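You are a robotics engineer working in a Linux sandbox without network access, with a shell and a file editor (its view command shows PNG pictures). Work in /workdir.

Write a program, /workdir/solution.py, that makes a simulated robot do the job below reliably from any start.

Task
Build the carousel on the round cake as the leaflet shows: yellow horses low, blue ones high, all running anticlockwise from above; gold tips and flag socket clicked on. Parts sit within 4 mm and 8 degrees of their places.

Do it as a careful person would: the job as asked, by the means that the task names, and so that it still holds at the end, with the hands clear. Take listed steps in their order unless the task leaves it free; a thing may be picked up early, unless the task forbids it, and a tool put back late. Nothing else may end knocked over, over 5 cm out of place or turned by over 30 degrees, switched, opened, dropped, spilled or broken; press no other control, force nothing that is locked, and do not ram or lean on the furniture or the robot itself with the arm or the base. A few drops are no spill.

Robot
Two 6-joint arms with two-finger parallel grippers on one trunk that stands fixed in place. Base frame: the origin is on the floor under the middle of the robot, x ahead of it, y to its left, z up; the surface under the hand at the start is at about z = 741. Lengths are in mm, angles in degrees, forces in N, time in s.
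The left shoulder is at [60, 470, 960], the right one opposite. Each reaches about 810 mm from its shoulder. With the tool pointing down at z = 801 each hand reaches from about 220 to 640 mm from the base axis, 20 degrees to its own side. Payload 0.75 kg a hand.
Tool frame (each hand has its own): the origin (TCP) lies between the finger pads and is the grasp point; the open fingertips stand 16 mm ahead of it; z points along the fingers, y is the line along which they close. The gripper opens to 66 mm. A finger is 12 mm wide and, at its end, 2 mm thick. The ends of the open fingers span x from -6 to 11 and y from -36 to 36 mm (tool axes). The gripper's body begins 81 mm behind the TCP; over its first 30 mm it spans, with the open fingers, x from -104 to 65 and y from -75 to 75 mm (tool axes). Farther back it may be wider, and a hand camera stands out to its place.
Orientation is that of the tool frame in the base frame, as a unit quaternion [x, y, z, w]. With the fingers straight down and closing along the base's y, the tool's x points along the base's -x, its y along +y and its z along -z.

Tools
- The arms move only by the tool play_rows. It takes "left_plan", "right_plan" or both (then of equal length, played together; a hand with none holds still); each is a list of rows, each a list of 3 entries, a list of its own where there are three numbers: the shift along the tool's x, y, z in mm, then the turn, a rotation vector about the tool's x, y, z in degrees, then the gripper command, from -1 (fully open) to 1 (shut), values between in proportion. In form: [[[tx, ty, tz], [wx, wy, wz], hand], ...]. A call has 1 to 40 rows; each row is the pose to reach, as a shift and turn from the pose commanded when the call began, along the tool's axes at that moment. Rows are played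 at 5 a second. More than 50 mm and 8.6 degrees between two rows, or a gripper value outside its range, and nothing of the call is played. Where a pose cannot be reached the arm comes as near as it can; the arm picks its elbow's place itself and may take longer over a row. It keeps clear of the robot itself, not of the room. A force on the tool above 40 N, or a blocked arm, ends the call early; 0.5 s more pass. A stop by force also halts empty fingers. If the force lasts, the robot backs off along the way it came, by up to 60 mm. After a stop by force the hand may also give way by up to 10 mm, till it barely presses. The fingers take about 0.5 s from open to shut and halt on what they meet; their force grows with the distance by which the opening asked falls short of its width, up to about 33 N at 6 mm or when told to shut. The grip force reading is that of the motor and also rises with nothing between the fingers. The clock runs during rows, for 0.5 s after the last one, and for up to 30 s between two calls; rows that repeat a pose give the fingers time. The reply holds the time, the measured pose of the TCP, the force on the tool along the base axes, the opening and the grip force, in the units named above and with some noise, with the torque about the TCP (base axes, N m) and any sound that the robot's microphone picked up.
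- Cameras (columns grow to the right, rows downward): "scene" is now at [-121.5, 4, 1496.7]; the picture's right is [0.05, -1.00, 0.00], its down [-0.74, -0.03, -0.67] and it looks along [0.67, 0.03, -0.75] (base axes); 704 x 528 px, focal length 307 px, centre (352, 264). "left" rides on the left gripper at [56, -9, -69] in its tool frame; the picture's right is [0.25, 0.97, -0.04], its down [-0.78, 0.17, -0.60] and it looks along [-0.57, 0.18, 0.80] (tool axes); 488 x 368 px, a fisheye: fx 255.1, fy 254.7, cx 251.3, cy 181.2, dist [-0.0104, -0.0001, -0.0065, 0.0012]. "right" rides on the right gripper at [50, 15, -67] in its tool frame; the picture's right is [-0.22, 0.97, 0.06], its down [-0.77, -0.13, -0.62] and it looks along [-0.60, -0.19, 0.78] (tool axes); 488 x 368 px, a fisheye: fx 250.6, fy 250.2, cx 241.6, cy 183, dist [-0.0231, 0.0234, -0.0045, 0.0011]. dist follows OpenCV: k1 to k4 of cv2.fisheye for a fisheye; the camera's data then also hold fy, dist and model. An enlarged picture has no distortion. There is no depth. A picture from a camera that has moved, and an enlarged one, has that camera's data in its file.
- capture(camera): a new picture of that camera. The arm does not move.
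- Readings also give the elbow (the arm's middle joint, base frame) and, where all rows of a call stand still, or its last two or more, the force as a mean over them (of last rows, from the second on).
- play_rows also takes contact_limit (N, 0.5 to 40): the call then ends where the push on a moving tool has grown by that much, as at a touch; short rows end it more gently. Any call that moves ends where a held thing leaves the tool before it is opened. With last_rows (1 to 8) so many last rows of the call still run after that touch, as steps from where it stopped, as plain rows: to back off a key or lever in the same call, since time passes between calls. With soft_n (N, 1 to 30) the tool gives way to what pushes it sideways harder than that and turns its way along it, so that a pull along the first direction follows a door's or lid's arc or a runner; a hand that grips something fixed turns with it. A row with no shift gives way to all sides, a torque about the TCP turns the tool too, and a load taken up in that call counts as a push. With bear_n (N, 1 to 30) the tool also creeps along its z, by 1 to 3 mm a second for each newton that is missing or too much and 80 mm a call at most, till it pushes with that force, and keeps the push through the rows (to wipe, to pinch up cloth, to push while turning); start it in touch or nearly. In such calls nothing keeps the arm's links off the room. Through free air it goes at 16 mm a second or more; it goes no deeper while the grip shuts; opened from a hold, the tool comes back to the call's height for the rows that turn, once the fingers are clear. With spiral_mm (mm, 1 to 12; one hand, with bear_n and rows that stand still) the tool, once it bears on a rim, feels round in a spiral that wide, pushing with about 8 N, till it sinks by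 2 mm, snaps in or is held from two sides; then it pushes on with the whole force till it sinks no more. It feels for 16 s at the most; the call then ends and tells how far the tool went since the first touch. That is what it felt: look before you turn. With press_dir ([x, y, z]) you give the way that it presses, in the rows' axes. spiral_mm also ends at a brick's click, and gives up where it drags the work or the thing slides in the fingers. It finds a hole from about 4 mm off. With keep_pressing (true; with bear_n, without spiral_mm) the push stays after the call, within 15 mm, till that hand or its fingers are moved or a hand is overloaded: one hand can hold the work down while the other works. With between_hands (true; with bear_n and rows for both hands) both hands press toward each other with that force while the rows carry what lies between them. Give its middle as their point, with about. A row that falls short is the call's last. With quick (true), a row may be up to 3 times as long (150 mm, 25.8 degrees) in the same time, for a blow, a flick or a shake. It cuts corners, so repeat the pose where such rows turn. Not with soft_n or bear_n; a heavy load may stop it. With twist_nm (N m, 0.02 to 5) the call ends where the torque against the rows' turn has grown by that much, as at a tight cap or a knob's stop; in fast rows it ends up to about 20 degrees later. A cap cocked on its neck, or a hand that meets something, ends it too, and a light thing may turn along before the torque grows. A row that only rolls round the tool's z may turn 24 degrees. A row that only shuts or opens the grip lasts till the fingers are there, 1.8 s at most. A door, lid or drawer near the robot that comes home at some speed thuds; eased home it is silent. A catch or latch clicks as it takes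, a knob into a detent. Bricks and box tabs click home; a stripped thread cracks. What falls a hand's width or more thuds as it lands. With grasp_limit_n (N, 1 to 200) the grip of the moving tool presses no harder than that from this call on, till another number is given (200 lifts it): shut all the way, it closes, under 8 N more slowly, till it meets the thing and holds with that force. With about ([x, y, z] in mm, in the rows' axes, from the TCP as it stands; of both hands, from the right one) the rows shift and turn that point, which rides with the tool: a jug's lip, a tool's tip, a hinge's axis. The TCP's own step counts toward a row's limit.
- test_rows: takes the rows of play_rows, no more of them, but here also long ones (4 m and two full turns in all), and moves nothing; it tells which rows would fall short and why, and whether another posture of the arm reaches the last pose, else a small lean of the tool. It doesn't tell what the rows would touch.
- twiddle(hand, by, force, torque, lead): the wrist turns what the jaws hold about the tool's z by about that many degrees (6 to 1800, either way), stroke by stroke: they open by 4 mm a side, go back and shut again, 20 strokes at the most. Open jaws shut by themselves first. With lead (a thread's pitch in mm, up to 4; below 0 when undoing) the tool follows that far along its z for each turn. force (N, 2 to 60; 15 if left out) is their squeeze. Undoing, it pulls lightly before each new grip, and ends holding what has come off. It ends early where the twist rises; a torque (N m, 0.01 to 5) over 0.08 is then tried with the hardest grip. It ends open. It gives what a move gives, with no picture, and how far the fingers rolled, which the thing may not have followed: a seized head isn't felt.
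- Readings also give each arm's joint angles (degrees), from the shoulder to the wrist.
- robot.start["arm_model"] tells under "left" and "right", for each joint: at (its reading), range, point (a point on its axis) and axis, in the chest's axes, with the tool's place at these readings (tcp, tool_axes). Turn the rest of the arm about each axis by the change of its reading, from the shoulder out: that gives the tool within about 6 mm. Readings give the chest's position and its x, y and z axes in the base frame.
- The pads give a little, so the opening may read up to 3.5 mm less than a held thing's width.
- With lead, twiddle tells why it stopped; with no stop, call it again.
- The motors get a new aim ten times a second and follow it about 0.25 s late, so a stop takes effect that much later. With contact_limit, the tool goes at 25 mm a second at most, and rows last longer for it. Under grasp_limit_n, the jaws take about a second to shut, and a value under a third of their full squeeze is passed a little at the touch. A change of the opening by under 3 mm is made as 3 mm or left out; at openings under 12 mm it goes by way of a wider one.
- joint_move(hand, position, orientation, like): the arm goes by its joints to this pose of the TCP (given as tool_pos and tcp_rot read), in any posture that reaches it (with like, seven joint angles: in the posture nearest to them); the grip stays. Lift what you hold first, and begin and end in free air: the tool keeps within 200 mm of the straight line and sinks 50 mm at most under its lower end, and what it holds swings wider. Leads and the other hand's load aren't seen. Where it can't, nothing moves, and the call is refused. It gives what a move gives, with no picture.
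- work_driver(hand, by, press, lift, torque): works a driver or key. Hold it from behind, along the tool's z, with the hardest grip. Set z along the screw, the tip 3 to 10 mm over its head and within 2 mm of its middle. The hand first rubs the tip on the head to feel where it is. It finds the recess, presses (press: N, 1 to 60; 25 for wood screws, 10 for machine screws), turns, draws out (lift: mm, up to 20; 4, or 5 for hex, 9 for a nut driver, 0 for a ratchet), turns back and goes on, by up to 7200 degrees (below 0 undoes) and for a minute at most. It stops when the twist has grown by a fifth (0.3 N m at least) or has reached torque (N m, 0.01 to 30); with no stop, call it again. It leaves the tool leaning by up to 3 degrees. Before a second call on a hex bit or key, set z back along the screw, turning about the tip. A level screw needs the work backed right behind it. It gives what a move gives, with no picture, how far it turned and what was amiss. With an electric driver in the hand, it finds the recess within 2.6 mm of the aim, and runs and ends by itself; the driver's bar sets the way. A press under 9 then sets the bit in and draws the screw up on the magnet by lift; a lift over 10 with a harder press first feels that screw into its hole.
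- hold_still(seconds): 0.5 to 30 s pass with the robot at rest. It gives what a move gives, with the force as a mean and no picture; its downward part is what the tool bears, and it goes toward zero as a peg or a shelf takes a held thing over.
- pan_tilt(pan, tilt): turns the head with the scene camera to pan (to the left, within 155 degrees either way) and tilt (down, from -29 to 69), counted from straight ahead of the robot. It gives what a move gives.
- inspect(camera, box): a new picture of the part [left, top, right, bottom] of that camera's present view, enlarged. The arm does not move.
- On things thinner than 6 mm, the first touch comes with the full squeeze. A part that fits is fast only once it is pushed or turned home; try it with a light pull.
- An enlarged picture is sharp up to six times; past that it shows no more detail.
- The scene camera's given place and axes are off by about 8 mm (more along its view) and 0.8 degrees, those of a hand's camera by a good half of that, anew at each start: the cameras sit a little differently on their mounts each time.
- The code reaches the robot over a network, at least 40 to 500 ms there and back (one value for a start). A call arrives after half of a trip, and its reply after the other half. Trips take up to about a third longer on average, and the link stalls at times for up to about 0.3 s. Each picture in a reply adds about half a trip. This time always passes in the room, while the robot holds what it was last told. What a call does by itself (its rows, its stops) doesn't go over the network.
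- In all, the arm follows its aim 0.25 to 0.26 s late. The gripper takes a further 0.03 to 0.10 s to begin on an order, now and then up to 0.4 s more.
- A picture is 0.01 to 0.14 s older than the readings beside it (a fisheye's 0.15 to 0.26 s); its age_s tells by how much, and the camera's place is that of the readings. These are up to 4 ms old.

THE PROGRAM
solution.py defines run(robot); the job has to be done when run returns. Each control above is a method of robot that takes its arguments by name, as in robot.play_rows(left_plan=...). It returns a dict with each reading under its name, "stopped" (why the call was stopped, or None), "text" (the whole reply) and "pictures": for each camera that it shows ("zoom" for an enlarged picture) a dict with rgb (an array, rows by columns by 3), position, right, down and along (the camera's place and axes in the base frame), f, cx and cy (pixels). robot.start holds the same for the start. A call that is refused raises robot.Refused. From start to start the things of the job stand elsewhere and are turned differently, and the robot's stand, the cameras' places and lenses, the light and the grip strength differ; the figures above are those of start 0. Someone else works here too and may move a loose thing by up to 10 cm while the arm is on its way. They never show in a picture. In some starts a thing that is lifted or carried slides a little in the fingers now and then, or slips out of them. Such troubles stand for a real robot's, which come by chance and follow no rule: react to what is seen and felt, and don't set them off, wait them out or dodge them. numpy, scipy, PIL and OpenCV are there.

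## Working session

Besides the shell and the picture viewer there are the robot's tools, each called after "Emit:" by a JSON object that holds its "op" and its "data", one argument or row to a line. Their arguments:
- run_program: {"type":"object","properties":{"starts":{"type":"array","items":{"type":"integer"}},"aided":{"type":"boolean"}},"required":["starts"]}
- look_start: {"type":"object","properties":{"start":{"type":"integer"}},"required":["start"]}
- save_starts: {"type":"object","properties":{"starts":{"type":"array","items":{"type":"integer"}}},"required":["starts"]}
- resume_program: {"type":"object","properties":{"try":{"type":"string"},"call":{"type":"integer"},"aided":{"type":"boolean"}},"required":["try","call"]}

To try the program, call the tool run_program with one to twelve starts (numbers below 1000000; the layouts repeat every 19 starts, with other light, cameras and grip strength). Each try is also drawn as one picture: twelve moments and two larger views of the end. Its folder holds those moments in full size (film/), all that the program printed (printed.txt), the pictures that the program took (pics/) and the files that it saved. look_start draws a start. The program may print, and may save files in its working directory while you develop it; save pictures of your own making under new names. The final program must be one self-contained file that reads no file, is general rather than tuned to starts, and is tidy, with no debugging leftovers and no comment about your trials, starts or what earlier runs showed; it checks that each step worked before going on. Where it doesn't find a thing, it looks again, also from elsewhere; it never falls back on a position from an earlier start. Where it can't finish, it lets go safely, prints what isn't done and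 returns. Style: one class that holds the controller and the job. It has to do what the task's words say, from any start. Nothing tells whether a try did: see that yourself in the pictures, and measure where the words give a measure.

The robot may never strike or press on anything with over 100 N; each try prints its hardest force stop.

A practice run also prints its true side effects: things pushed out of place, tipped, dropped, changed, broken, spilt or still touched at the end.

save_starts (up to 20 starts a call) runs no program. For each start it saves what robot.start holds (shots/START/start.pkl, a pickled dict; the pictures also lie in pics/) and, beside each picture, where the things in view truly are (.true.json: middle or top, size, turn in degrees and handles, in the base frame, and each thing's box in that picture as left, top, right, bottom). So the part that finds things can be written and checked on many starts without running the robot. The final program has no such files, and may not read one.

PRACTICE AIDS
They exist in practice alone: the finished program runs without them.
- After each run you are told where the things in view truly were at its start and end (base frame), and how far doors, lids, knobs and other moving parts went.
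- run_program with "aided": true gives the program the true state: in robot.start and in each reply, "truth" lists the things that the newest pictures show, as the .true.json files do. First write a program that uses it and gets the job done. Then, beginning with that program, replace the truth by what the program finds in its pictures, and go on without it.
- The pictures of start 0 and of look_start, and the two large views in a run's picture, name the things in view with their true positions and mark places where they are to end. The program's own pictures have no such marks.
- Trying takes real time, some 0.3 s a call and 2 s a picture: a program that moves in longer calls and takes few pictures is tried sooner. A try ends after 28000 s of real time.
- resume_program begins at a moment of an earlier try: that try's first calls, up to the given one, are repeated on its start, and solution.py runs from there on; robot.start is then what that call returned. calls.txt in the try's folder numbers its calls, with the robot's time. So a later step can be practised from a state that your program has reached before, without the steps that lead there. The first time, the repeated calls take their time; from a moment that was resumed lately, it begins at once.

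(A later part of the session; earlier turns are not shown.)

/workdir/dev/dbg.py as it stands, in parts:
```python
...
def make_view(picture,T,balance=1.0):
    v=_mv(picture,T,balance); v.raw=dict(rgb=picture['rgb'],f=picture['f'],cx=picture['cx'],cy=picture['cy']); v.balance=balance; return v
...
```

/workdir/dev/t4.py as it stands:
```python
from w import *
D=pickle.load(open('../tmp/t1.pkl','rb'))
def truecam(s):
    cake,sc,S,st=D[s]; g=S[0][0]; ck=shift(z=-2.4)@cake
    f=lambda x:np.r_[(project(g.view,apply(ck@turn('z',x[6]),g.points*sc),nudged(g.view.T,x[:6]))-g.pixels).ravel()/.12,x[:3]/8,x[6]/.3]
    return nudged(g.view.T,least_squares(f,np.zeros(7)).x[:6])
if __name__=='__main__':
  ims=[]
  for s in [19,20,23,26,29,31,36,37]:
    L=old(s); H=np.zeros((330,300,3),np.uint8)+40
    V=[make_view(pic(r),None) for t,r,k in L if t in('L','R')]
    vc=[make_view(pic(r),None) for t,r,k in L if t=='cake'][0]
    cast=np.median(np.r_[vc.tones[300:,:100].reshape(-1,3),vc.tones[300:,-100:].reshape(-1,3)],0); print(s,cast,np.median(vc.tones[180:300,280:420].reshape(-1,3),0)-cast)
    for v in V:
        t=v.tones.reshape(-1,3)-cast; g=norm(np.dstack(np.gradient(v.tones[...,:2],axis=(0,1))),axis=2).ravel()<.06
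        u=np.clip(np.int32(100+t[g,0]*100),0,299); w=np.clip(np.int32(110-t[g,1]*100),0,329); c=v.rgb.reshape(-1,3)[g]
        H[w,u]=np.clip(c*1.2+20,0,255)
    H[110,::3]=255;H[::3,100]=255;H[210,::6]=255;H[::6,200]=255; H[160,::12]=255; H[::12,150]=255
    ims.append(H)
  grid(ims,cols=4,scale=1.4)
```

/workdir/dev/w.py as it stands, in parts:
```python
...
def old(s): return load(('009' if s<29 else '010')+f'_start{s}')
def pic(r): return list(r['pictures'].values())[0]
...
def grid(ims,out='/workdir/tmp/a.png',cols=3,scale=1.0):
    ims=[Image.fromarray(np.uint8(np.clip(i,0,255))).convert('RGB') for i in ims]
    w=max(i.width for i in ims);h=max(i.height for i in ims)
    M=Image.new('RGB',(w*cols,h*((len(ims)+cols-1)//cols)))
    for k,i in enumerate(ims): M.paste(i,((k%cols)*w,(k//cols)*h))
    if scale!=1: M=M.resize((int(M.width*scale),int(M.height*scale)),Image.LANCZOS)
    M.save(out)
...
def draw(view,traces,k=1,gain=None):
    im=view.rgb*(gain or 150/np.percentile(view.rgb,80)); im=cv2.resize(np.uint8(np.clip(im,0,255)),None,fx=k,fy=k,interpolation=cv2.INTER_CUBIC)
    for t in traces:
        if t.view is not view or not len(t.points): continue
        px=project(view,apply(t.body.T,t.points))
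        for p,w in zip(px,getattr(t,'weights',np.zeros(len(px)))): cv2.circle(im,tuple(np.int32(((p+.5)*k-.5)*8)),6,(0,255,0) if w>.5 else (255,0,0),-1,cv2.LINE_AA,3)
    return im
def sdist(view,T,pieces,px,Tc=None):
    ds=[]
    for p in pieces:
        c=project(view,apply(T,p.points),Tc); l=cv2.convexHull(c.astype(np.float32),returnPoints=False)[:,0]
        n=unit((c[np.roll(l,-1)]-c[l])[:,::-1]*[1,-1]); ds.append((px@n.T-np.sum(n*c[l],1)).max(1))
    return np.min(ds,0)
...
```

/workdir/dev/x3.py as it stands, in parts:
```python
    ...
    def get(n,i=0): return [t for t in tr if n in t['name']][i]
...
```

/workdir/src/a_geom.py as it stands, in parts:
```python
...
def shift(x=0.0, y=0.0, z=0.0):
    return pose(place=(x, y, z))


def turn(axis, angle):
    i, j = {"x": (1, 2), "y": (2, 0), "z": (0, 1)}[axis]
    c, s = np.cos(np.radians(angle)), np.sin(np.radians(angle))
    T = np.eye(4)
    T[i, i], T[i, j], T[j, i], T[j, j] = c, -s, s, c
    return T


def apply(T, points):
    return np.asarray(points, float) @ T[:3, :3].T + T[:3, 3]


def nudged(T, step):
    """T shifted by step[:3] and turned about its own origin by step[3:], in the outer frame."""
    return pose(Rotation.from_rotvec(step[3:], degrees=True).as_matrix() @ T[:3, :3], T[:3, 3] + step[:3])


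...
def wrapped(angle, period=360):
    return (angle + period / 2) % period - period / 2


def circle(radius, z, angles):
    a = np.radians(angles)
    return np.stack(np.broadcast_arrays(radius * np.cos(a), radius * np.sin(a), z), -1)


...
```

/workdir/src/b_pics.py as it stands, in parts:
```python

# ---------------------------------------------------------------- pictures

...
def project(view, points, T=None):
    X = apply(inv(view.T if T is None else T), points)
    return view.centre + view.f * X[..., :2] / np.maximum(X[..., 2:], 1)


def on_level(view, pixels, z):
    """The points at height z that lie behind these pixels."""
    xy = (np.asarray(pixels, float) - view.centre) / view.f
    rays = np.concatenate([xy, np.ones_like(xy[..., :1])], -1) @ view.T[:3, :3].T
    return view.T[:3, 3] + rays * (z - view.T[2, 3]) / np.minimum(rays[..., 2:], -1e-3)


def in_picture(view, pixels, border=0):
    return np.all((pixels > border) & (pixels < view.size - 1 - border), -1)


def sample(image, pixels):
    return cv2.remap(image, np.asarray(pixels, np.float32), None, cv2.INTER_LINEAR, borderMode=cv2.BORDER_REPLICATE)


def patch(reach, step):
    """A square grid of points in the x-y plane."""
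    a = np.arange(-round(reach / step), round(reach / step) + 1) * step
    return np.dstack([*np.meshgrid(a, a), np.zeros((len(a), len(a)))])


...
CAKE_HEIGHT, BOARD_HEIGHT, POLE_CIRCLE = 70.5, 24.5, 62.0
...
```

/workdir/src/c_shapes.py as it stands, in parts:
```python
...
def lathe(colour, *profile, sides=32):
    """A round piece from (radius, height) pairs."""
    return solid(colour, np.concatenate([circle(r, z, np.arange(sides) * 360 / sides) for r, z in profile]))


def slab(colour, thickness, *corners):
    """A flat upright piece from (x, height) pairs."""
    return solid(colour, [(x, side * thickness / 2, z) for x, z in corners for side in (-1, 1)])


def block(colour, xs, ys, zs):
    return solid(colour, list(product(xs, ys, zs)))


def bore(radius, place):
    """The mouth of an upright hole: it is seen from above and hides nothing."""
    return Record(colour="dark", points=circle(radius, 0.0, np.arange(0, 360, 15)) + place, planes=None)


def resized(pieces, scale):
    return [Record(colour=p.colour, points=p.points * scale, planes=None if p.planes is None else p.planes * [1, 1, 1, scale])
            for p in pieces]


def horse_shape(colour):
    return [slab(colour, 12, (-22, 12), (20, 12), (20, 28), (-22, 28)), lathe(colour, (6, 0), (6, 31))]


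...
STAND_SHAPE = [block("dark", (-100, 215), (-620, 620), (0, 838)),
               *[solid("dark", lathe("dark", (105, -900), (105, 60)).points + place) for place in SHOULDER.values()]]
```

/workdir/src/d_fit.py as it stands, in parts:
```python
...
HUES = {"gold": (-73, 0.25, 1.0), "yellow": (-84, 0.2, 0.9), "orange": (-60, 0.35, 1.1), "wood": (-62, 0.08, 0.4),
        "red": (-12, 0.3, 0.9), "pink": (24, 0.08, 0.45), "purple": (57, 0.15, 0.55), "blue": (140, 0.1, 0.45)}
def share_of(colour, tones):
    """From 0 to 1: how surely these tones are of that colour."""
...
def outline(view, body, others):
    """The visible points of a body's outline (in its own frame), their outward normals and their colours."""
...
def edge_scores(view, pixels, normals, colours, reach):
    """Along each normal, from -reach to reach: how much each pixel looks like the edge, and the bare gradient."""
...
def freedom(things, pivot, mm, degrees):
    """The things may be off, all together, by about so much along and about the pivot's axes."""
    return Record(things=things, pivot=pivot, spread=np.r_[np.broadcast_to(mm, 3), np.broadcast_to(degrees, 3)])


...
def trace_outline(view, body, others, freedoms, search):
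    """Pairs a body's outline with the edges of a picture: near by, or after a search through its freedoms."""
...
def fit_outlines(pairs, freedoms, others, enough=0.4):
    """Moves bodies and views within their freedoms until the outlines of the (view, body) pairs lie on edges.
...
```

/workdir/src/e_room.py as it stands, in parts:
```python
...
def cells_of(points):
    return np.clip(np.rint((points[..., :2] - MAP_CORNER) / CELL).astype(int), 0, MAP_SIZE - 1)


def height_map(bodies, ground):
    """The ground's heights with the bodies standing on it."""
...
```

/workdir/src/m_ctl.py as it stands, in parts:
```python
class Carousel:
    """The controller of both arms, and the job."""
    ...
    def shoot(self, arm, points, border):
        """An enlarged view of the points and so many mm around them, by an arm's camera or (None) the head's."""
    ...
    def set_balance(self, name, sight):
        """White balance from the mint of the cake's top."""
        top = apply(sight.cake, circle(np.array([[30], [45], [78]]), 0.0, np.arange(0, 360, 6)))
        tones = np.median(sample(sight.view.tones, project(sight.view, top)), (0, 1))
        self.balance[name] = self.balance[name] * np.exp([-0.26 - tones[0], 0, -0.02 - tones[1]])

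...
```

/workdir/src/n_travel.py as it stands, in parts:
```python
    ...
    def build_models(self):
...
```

```bash
cd /workdir/dev && sed -i 's/shift(z=-2.4)@cake/shift(z=-2)@cake/' t4.py && cat > t8.py <<'E'
from t4 import *
ims={'L':[],'R':[]}
for s,(cake,sc,S,st) in D.items():
    L=old(s); T=truecam(s); z=cake[2,3]-48*sc; o=[]
    vc=[make_view(pic(r),T) for t,r,k in L if t=='cake'][0]; tn=np.median(vc.tones[180:300,280:420].reshape(-1,3),0); bal=np.exp([-.26-tn[0],0,-.02-tn[1]])
    for t,r,k in L:
        if t not in 'LR': continue
        v=make_view(pic(r),T,bal); g=patch(300,1)+[450,330 if t=='L' else -300,z]; px=project(v,g)
        tn=sample(v.tones,px); m=(np.maximum(share_of('wood',tn),share_of('gold',tn))>.4)&in_picture(v,px)
        m=ndimage.binary_opening(ndimage.binary_fill_holes(m),iterations=8); lab,n=ndimage.label(m); m=lab==1+np.argmax(np.bincount(lab.ravel())[1:])
        (cx,cy),(a,b),an=cv2.minAreaRect(np.float32(g[m][:,:2])); w=wrapped(an,90)
        if abs(wrapped(an-w,180))>45: a,b=b,a
        # fit a box with free size
        size=np.array([255,215.]) ; B=Record(T=shift(cx+9,cy,z)@turn('z',w))
        for it in range(3):
            mk=lambda s:[block('wood',(-s[0]/2*sc,s[0]/2*sc),(-s[1]/2*sc,s[1]/2*sc),(-24.5*sc,0))]
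            if it==0: size=np.array([a-20,b-10])/sc
            B.pieces=mk(size); pts,nr,col=outline(v,B,[]); p=project(v,apply(B.T,pts)); scs,gr=edge_scores(v,p,nr,col,12); e=(p+nr*(np.argmax(scs*gr,1)-12)[:,None])[scs.max(1)>.5]
            x=least_squares(lambda x:sdist(v,nudged(B.T,[x[0],x[1],0,0,0,x[2]]),mk(x[3:]),e),np.r_[0,0,0,size],loss='cauchy').x; size=x[3:]; B.T=nudged(B.T,[x[0],x[1],0,0,0,x[2]])
        o.append(size)
        im=sample(v.rgb,project(v,apply(B.T,patch(140,.4)[...,[1,0,2]]*-sc))); ims[t].append(im*130/np.median(im))
    print(s,o)
grid([np.median(ims['L'],0)*1.1,np.median(ims['R'],0)],cols=2)
E
python t8.py
```

```text
Traceback (most recent call last):
  File "/workdir/dev/t8.py", line 1, in <module>
    from t4 import *
  File "/workdir/dev/t4.py", line 1, in <module>
    from w import *
  File "/workdir/dev/w.py", line 4, in <module>
    for _f in sorted(glob.glob('/workdir/src/[a-y]_*.py')): exec(compile(open(_f).read(),_f,'exec'))
                                                                 ~~~~~~~^^^^^^^^^^^^^^^^^^^^^^^^^^^
  File "/workdir/src/n_travel.py", line 3
    def hand_body(self, arm):
IndentationError: unexpected indent
```

View /workdir/tmp/a.png

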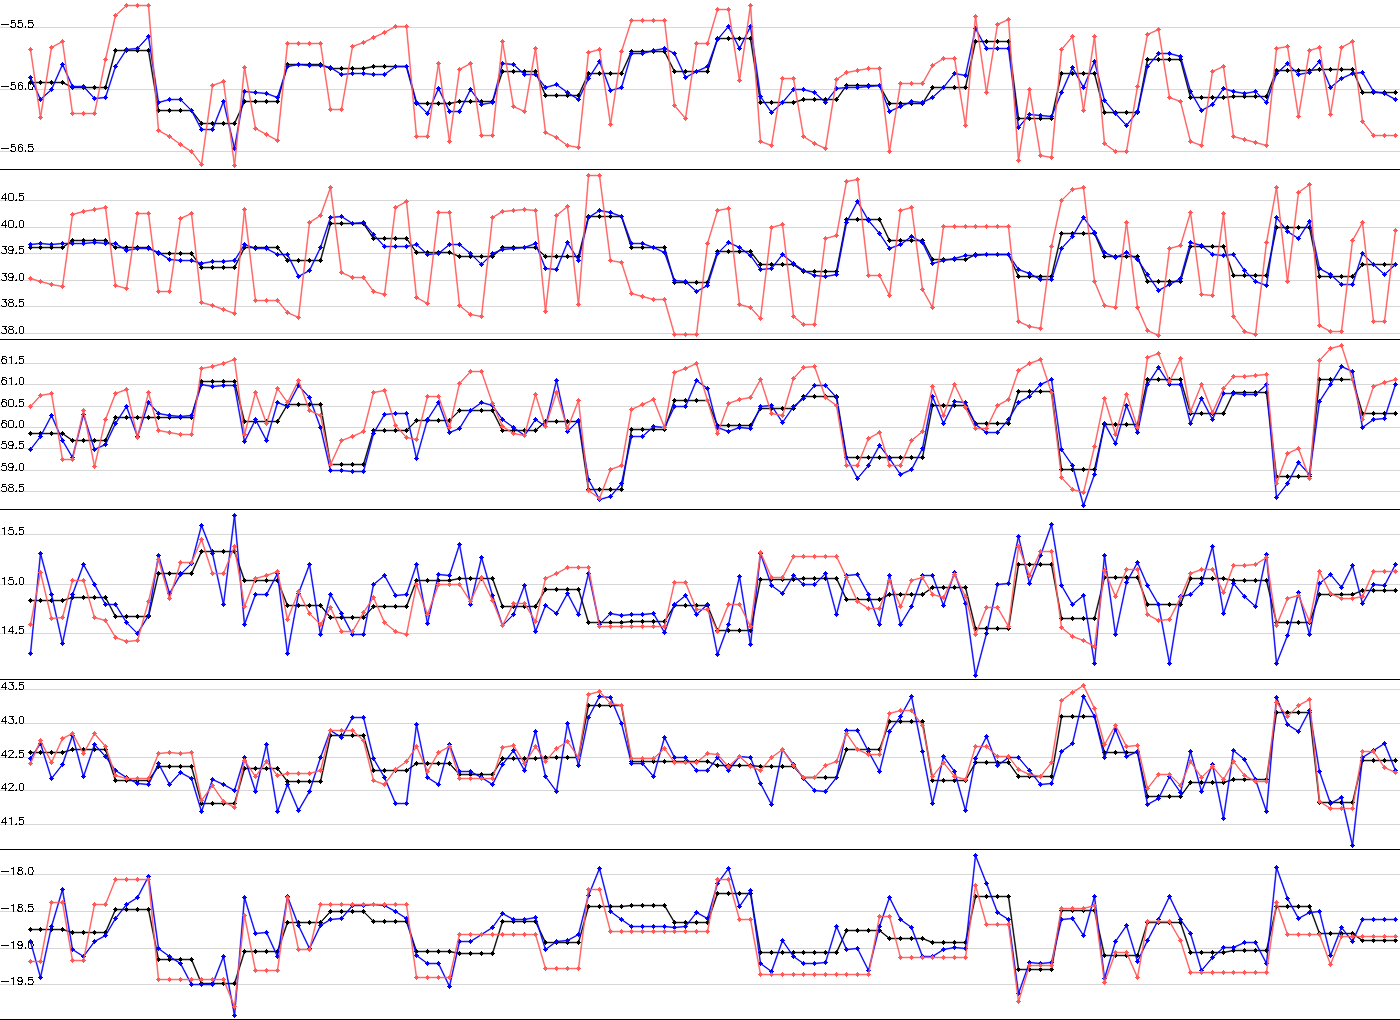

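```bash
cd /workdir/dev && python - <<'E'
s=open('w.py').read()
s=s.replace("for _f in sorted(glob.glob('/workdir/src/[a-y]_*.py')): exec(compile(open(_f).read(),_f,'exec'))","_s=''.join(open(f).read() for f in sorted(glob.glob('/workdir/src/[a-y]_*.py'))); open('/workdir/tmp/all.py','w').write(_s); exec(compile(_s,'/workdir/tmp/all.py','exec'))\nif os.path.exists('/workdir/tmp/a.png') and not os.environ.get('KEEP'):\n    try: os.remove('/workdir/tmp/a.png')\n    except OSError: pass")
open('w.py','w').write(s)
E
python t8.py
```

```text
19 [array([275.26, 227.78]), array([274.69, 227.82])]
20 [array([275.27, 227.9 ]), array([275.64, 228.38])]
21 [array([276.05, 227.92]), array([274.85, 227.74])]
22 [array([264.61, 227.97]), array([124.63, 225.27])]
23 [array([263.42, 227.48]), array([275.  , 227.81])]
24 [array([275.31, 227.79]), array([275.83, 227.91])]
25 [array([275.56, 223.39]), array([965.18, 228.15])]
26 [array([275.3, 228.1]), array([275.46, 228.31])]
27 [array([275.18, 227.96]), array([275.3 , 228.27])]
28 [array([275.29, 228.38]), array([274.84, 227.85])]
29 [array([275.49, 228.  ]), array([275.23, 228.38])]
30 [array([275.04, 227.86]), array([117.07, 228.41])]
31 [array([275.62, 227.73]), array([276.51, 228.16])]
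32 [array([275.34, 228.48]), array([275.26, 225.9 ])]
33 [array([275.81, 228.21]), array([118.75, 228.16])]
34 [array([275.4 , 228.15]), array([275.74, 228.09])]
35 [array([275.77, 227.94]), array([275.12, 228.09])]
36 [array([275.34, 227.86]), array([275.85, 228.42])]
37 [array([275.  , 227.96]), array([275.33, 228.47])]
```

View /workdir/tmp/a.png

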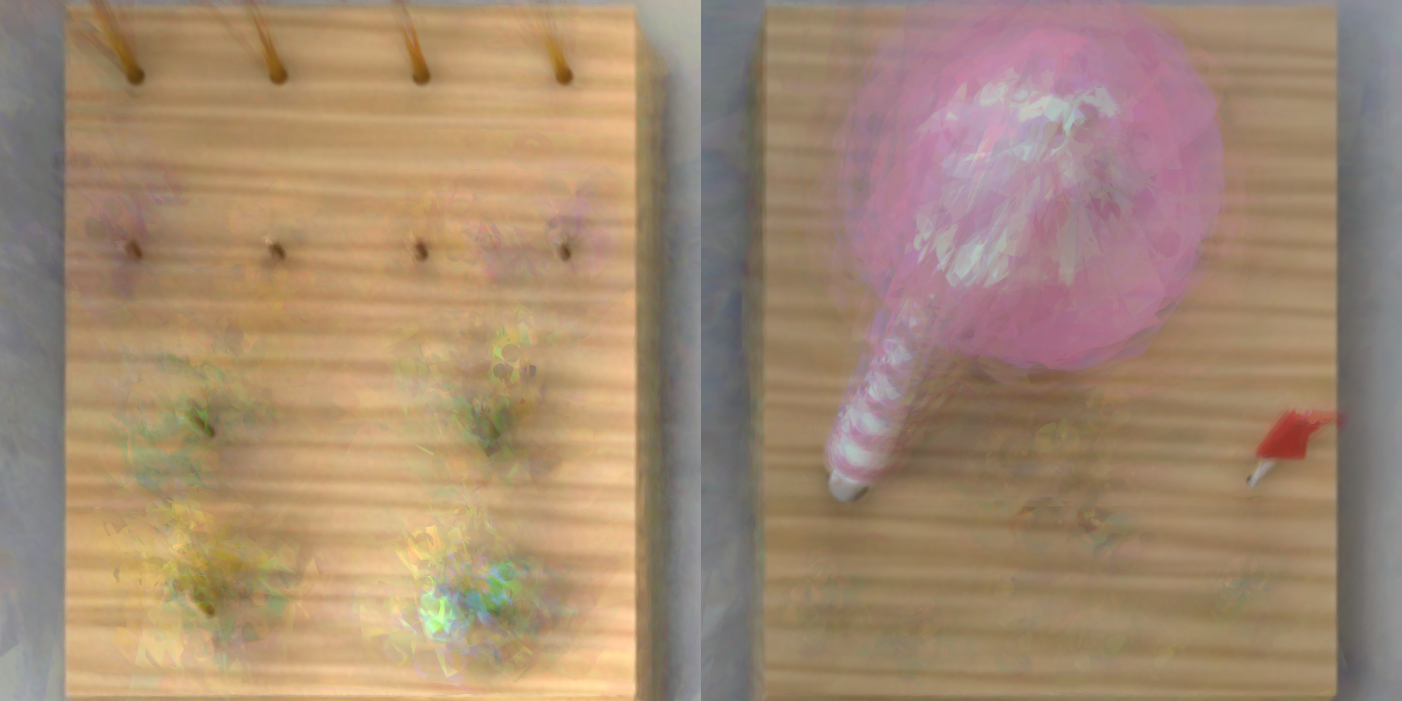

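```bash
cd /workdir/src && cat >> c_shapes.py <<'E'
BOARD_SHAPE = [block("wood", (-137.7, 137.7), (-114, 114), (-BOARD_HEIGHT, 0))]
BOARD_ROWS = (-85.5, -28.5, 28.5, 85.5)
# Of the left and the right board: the holes that parts stand in, and the pegs (x, y, height).
BOARD_HOLES = ([("pole", 109.4, y) for y in BOARD_ROWS], [("column", -52.3, 80.7), ("flag", -52.3, -80.7)])
BOARD_PEGS = ([(38, y, 9) for y in BOARD_ROWS] + list(product((-34, -104.5), (-57, 57), [16])), [])
BOARD_HOLE_DEPTH = 19.2

# How many there are of each part; the large ones come first, since they explain most of a picture.
KIT = {"column": 1, "canopy": 1, "pole": 4, "flag": 1, "blue horse": 2, "yellow horse": 2, "socket": 1,
       "tall spacer": 2, "short spacer": 2, "tip": 4}


def is_round(kind):
    return "horse" not in kind and kind != "flag"

E
python - <<'E'
p='c_shapes.py'; s=open(p).read()
s=s.replace('''    return [slab(colour, 12, (-22, 12), (20, 12), (20, 28), (-22, 28)), lathe(colour, (6, 0), (6, 31))]''','''    return [slab(colour, 11.5, *corners) for corners in HORSE_OUTLINE] + [lathe(colour, (6, 0), (6, 29)), bore(3.9, (0, 0, 29))]''').replace('def horse_shape','''HORSE_OUTLINE = [[(-20, 10), (18, 10), (18, 26), (-20, 26)], [(8, 26), (19, 20), (24, 34), (18, 44)], [(18, 42), (31, 33), (28, 28), (20, 30)],
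                 [(-20, 26), (-27, 24), (-31, 12), (-26, 12)], [(10, 10), (18, 12), (22, 1), (17, 0)], [(-10, 10), (-20, 12), (-26, 3), (-21, 1)]]


def horse_shape''')
open(p,'w').write(s)
E
cat >> d_fit.py <<'E'

def silhouette(view, body, shade):
    """The body painted into an empty picture; shade(piece) gives each piece's value."""
    image = np.zeros(view.size[::-1], np.float32)
    for piece in body.pieces:
        corners = cv2.convexHull(np.float32(project(view, apply(body.T, piece.points))))
        cv2.fillConvexPoly(image, np.int32(np.clip(corners, -1e4, 1e4) * 8), float(shade(piece)), shift=3)
    return image


def best_overlay(view, share, body, colour, reach):
    """The shift in pixels at which the painted body is most like the map of a colour, and how like it is."""
    support = cv2.dilate(silhouette(view, body, lambda piece: 1), np.ones((9, 9), np.uint8))
    x, y, width, height = cv2.boundingRect(np.uint8(support))
    if min(width, height) < 10:
        return 0.0, np.zeros(2)
    painted = silhouette(view, body, lambda piece: {colour: 1, "striped": 0.4, "dark": 0.6}.get(piece.colour, 0))
    weights = support[y:y + height, x:x + width] / support.sum()
    painted = painted[y:y + height, x:x + width] - np.sum(painted * support) / support.sum()
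    window = np.pad(share, reach)[y:y + height + 2 * reach, x:x + width + 2 * reach]
    both, mean, square = (cv2.matchTemplate(a, b, cv2.TM_CCORR)
                          for a, b in ((window, weights * painted), (window, weights), (window ** 2, weights)))
    likeness = both / np.sqrt(np.sum(weights * painted ** 2) * (square - mean ** 2 + 0.02) + 1e-9)
    _, best, _, place = cv2.minMaxLoc(likeness)
    return best, np.array(place) - reach

E
cat > o_survey.py <<'E'
    # ------------------------------------------------------------ finding the loose parts

    def new_part(self, kind, T):
        return Record(kind=kind, pieces=self.shapes[kind], T=T, seated=False)

    def floor_at(self, place):
        return self.floor[tuple(cells_of(place))]

    def find_boards(self):
        """Finds the two wooden boards and enters them, with their pegs, in the map of the ground."""
        level = self.table + BOARD_HEIGHT * self.scale
        wide = make_view(self.robot.capture(camera="scene")["pictures"]["scene"], self.scene_camera, self.balance["scene"])
        self.boards, pegs = [], []
        for side, peg_places in zip((1, -1), BOARD_PEGS):
            places = patch(400, 4) + [470, self.cake.T[1, 3] + 320 * side, level]
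            tones = sample(wide.tones, project(wide, places))
            wood = np.maximum(share_of("wood", tones), share_of("pink", tones))
            guesses = []
            for yaw in range(-48, 50, 3):
                beyond = (abs(apply(turn("z", -yaw), patch(210, 4))[..., :2]) - BOARD_SHAPE[0].points[:, :2].max(0) * self.scale).max(2)
                response = cv2.filter2D(wood, -1, np.float32(beyond < 0) * 2 - (beyond < 20))[45:-45, 45:-45]
                guesses.append((response.max(), yaw, places[45:-45, 45:-45].reshape(-1, 3)[response.argmax()]))
            _, yaw, place = max(guesses, key=lambda guess: guess[0])
            board = Record(T=shift(*place) @ turn("z", yaw), pieces=resized(BOARD_SHAPE, self.scale))
            view = self.shoot(None, apply(board.T, board.pieces[0].points), 30)
            traces, _ = fit_outlines([(view, board)], [freedom([board], board.T, (8, 8, 0.1), (0, 0, 2.5))], [self.cake])
            if traces[0].quality < 0.4:
                raise RuntimeError("a board with parts was not found")
            self.boards.append(board)
            pegs += [Record(T=board.T @ shift(x * self.scale, y * self.scale), pieces=[lathe("wood", (3, 0), (3, height))])
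                     for x, y, height in peg_places]
        self.floor = height_map(self.boards, self.table)
        self.ground = height_map(pegs + [Record(T=np.eye(4), pieces=STAND_SHAPE)], self.floor)

    def holes(self):
        """For every hole in the boards, the kind of part that it is for and the pose of its mouth."""
        return [(kind, board.T @ shift(x * self.scale, y * self.scale))
                for board, holes in zip(self.boards, BOARD_HOLES) for kind, x, y in holes]

    def rests(self, kind, lying):
        """The ways in which a part may rest on a floor at height zero."""
        if lying:
            turns = [turn("z", yaw) @ turn("x", side) for yaw in range(0, 360, 4 if kind in ("pole", "column") else 12)
                     for side in ((90,) if is_round(kind) else (90, -90))]
        else:
            turns = [turn("z", yaw) for yaw in range(0, 1 if is_round(kind) else 360, 10)]
        return [shift(z=-apply(T, self.skins[kind])[:, 2].min()) @ T for T in turns]

    def turn_canopy(self, view, canopy):
        """Turns the canopy's model so that its four holes lie on the dark spots."""
        holes = apply(canopy.T, circle(POLE_CIRCLE, CANOPY_DISC, np.arange(360).reshape(4, 90)) * self.scale)
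        brightness = np.median(sample(view.tones[..., 2], project(view, holes)), 0)
        canopy.T = canopy.T @ turn("z", wrapped(np.argmin(ndimage.uniform_filter1d(brightness, 7, mode="wrap")), 90))

    def spot_in_hole(self, view, kind, mouth, others):
        best = None
        for yaw in range(0, 1 if is_round(kind) else 360, 45):
            part = self.new_part(kind, mouth @ shift(z=-BOARD_HOLE_DEPTH * self.scale) @ turn("z", yaw))
            free = freedom([part], mouth, (1.2, 1.2, 0.3), (2.5, 2.5, 0 if is_round(kind) else 15))
            part.quality = fit_outlines([(view, part)], [free], others)[0][0].quality
            if part.quality > (best.quality if best else 0.5):
                best = part
        return best

    def spot(self, view, kind, lying, others):
        """The best match of a kind of part among the blots of its colour that no known thing explains."""
        colour = next((piece.colour for piece in self.shapes[kind] if piece.colour in HUES), "pink")
        share = share_of(colour, view.tones).astype(np.float32)
        if HUES[colour][0] < -45:
            wood = np.minimum(cv2.medianBlur(np.uint8(share * 255), 101) / np.float32(255), 0.55)
            share = np.clip((share - wood) / (1 - wood), 0, 1)
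        for other in others:
            share *= 1 - cv2.dilate(silhouette(view, other, lambda piece: other is not self.cake), np.ones((3, 3), np.uint8))
        _, _, stats, centres = cv2.connectedComponentsWithStats(np.uint8(cv2.blur(share, (5, 5)) > 0.4))
        middle = (self.skins[kind].min(0) + self.skins[kind].max(0)) / 2
        guesses = []
        for (*_, width, height, area), centre in sorted(zip(stats[1:], centres[1:]), key=lambda blot: -blot[0][4])[:8]:
            if area < 40:
                break
            floor = self.floor_at(on_level(view, centre, self.boards[0].T[2, 3] + 10))
            options = []
            for rest in self.rests(kind, lying):
                offset = apply(rest, middle)
                part = self.new_part(kind, shift(*on_level(view, centre, floor + offset[2]) - offset) @ rest)
                part.likeness, moved = best_overlay(view, share, part, colour, int(max(width, height) / 2) + 4)
                part.T = shift(*on_level(view, centre + moved, floor + offset[2]) - offset) @ rest
                options.append(part)
            guesses.append(max(options, key=lambda option: option.likeness))
        for part in sorted(guesses, key=lambda guess: -guess.likeness)[:3]:
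            if part.likeness < 0.55:
                break
            for _ in range(1 + (kind == "canopy")):
                if kind == "canopy":
                    self.turn_canopy(view, part)
                free = freedom([part], shift(*apply(part.T, middle)), (1.5, 1.5, 0.1), (0, 0, 5 * (lying or not is_round(kind)) + (kind == "canopy")))
                part.quality = fit_outlines([(view, part)], [free], others)[0][0].quality
            if part.quality > 0.55:
                return part
        return None

    def survey(self):
        """Finds all loose parts anew: on the boards, and those still missing all over the table, also lying down."""
        self.parts = [part for part in self.parts if part.seated or any(part is arm.held for arm in self.arms)]

        def missing(kind):
            return KIT[kind] - sum(part.kind == kind for part in self.parts)

        def search(views, lying):
            for kind, view in product(KIT, views):
                while missing(kind) and (lying or kind not in ("pole", "column", "flag")) and not (lying and kind == "canopy"):
                    part = self.spot(view, kind, lying, [self.cake] + self.parts)
                    if part is None:
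                        break
                    self.parts.append(part)

        views = [self.shoot(None, apply(board.T, np.r_[board.pieces[0].points, [(110, 0, 130)]]), 20) for board in self.boards]
        for kind, mouth in self.holes():
            part = missing(kind) and self.spot_in_hole(views[kind != "pole"], kind, mouth, self.parts)
            if part:
                self.parts.append(part)
        search(views, False)

E
sed -i 's/^CAKE_HEIGHT, BOARD_HEIGHT, POLE_CIRCLE = .*/CAKE_HEIGHT, BOARD_HEIGHT, POLE_CIRCLE, CANOPY_DISC = 70.5, 24.7, 62.0, 6.0/' b_pics.py
cd ../dev && cat > t9.py <<'E'
from t4 import *
def offline(s):
    cake,sc,S,st=D[s]; L=old(s); T=truecam(s)
    class Rb:
        start=L[0][1]
        def capture(self,camera): return L[1][1]
    c=Carousel(Rb()); c.scene_camera=T; c.scale=sc; c.cake=Record(T=shift(z=-2)@cake); c.build_models()
    c.set_balance('scene',Record(view=make_view(pic(L[2][1]),T),cake=c.cake.T))
    c.V={t:make_view(pic(r),T,c.balance['scene']) for t,r,k in L if t in 'LR'}
    c.shoot=lambda arm,p,b: c.V['L' if np.mean(np.reshape(p,(-1,3))[:,1])>0 else 'R']
    return c,st
if __name__=='__main__':
  ims=[]
  for s in eval(sys.argv[1]):
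    c,st=offline(s); t0=time.time(); c.find_boards(); c.survey()
    o=[]
    for k in KIT:
        P=[p for p in c.parts if p.kind==k]; tt=[t for t in st['truth'] if k.split()[-1] in t['name'].split()[-1]]; e=[]
        for p in P:
            m=apply(p.T,(c.skins[k].min(0)+c.skins[k].max(0))/2); d=min([norm(m-t['centre']) for t in tt]) if tt and k!='tip' else 0
            e.append('%d/%d%s'%(getattr(p,'likeness',0)*100,p.quality*100,'!%.0f'%d if d>2.5 else ''))
        o.append(k[:4]+('?' if len(P)<KIT[k] else '')+' '+' '.join(e[-2:] if k=='pole' else e))
    print(s,'%.0fs'%(time.time()-t0),' '.join(o))
    for v in c.V.values(): ims.append(draw(v,[trace_outline(v,p,c.parts,[],False) for p in c.parts+c.boards]))
  if len(ims)<=6: grid(ims,cols=2 if len(ims)<5 else 3,scale=.9)
E
python t9.py 'range(19,29)' > ../tmp/o1 & python t9.py 'range(29,38)' > ../tmp/o2; wait; cat ../tmp/o1 ../tmp/o2
```

```text
19 3s colu 0/84!6 cano 61/98 pole 0/87 0/86 flag 0/71!5 blue 68/80 62/88 yell 74/88 71/90 sock 69/69 tall 84/100 83/100 shor 80/100 79/100 tip 58/89 84/100 82/96 81/96
20 3s colu 0/79 cano?  pole 0/87 0/87 flag 0/69!4 blue 69/93 56/75 yell 75/95 71/88 sock 64/64 tall 82/100 74/97 shor 83/100 80/97 tip 65/98 64/98 63/100 63/89
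21 4s colu 0/86!4 cano 63/96 pole 0/85 0/87 flag 0/74!3 blue 69/88 68/86 yell 76/90 74/86 sock 67/73 tall 79/95 78/98 shor 82/100 80/97 tip 61/78 77/86 75/99 72/84
22 3s colu 0/81!4 cano?  pole 0/87 0/84!4 flag 0/74 blue 78/73 68/87 yell 72/85 63/96 sock 64/69 tall 83/100 82/100 shor 83/100 78/96 tip 73/94 71/98 71/100 70/98
23 3s colu 0/83!5 cano 56/98 pole 0/87 0/84 flag 0/72!4 blue 74/95 64/84 yell 74/98 72/82 sock 69/64 tall 82/100 71/100 shor 81/100 79/100 tip 63/92 69/100 68/99 68/97
24 2s colu 0/72 cano?  pole 0/86 0/80!6 flag 0/72!5 blue 71/86 67/87 yell 73/88 69/91 sock 70/61 tall 84/100 79/93 shor 81/100 81/97 tip 77/100 76/98 75/96 75/100
25 2s colu 0/76 cano 56/94 pole 0/87!3 0/87 flag 0/71!4 blue 75/93 63/80 yell 78/96 71/90 sock 61/67 tall 84/100 82/93 shor 67/93!50 67/83!60 tip? 76/98 75/100
26 3s colu 0/72 cano 64/99 pole 0/87 0/87 flag 0/70 blue 68/83 60/88 yell 72/89 65/81 sock 69/68 tall 80/98 79/96 shor 79/97 78/100 tip 58/87 64/98 63/98 62/100
27 3s colu 0/67 cano 63/99 pole 0/87!4 0/87!5 flag 0/72 blue 71/89!4 68/86!3 yell 72/86!4 68/86!4 sock 68/63 tall 82/100!4 81/94!3 shor 77/91!4 74/100!4 tip 59/87 68/94 67/97 66/98
28 3s colu 0/84!5 cano 61/97 pole 0/87 0/87 flag 0/73!4 blue 74/86 55/83 yell 75/91 74/93 sock 65/58 tall 84/100 83/100 shor 76/100 72/100 tip 58/79 67/93 66/87 66/79
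29 3s colu 0/75 cano 61/98 pole 0/87!3 0/87!3 flag 0/70!3 blue 68/85 60/73 yell 66/88 58/69 sock 63/64 tall 79/99 75/83 shor 80/100 69/97 tip 61/87 68/90 68/97 67/92
30 2s colu 0/85!3 cano 62/97 pole 0/87!5 0/86!4 flag 0/73 blue 74/90!3 73/88!3 yell 65/70!4 63/64!4 sock 69/60 tall 87/100!3 84/100 shor 84/100!4 68/72!59 tip 80/100 80/100 79/100 78/100
31 2s colu 0/69 cano 62/97 pole 0/78!4 0/83 flag 0/75!3 blue 69/87 67/86 yell 71/85 63/89 sock 66/71 tall 85/100 78/97 shor 80/99 78/97 tip 55/79 70/96 69/97 69/100
32 3s colu 0/78 cano?  pole 0/87 0/88!3 flag 0/75 blue 68/90 65/85 yell 81/88 73/88!3 sock 67/65 tall 84/100 81/100 shor 84/100 80/97 tip 74/99 73/100 72/100 72/97
33 3s colu 0/76 cano?  pole 0/86 0/86 flag 0/69!3 blue 70/86 62/80 yell 77/88 73/90 sock 61/61 tall 88/100 86/100 shor 73/72!61 70/74!85 tip? 75/99 73/100
34 2s colu 0/73 cano 63/98!3 pole 0/86!3 0/86!3 flag 0/69!5 blue 71/88 62/83 yell 75/88 74/90!3 sock 68/64 tall 81/100 76/100 shor 81/100!34 80/100!67 tip 75/100 75/100 75/98 75/100
35 2s colu 0/67!8 cano 63/99 pole 0/87 0/87!4 flag 0/72 blue 66/78 66/83!3 yell 72/92 70/98!3 sock 66/64 tall 83/100 82/100!3 shor 81/100 81/100 tip 71/97 70/100 70/99 68/98
36 3s colu 0/79 cano 66/99 pole 0/85!4 0/84!5 flag 0/60 blue 67/87!3 63/80 yell 69/89!3 68/85 sock 62/66 tall 80/100 80/91 shor 84/100 83/100 tip 60/85 60/96 60/94 60/93
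37 3s colu 0/72 cano 64/99 pole 0/87 0/86 flag 0/60!6 blue 73/92 63/88 yell 81/93 68/90 sock 59/66 tall 81/96 79/100 shor 78/97 77/98 tip 69/98 65/86 64/81 63/89
```

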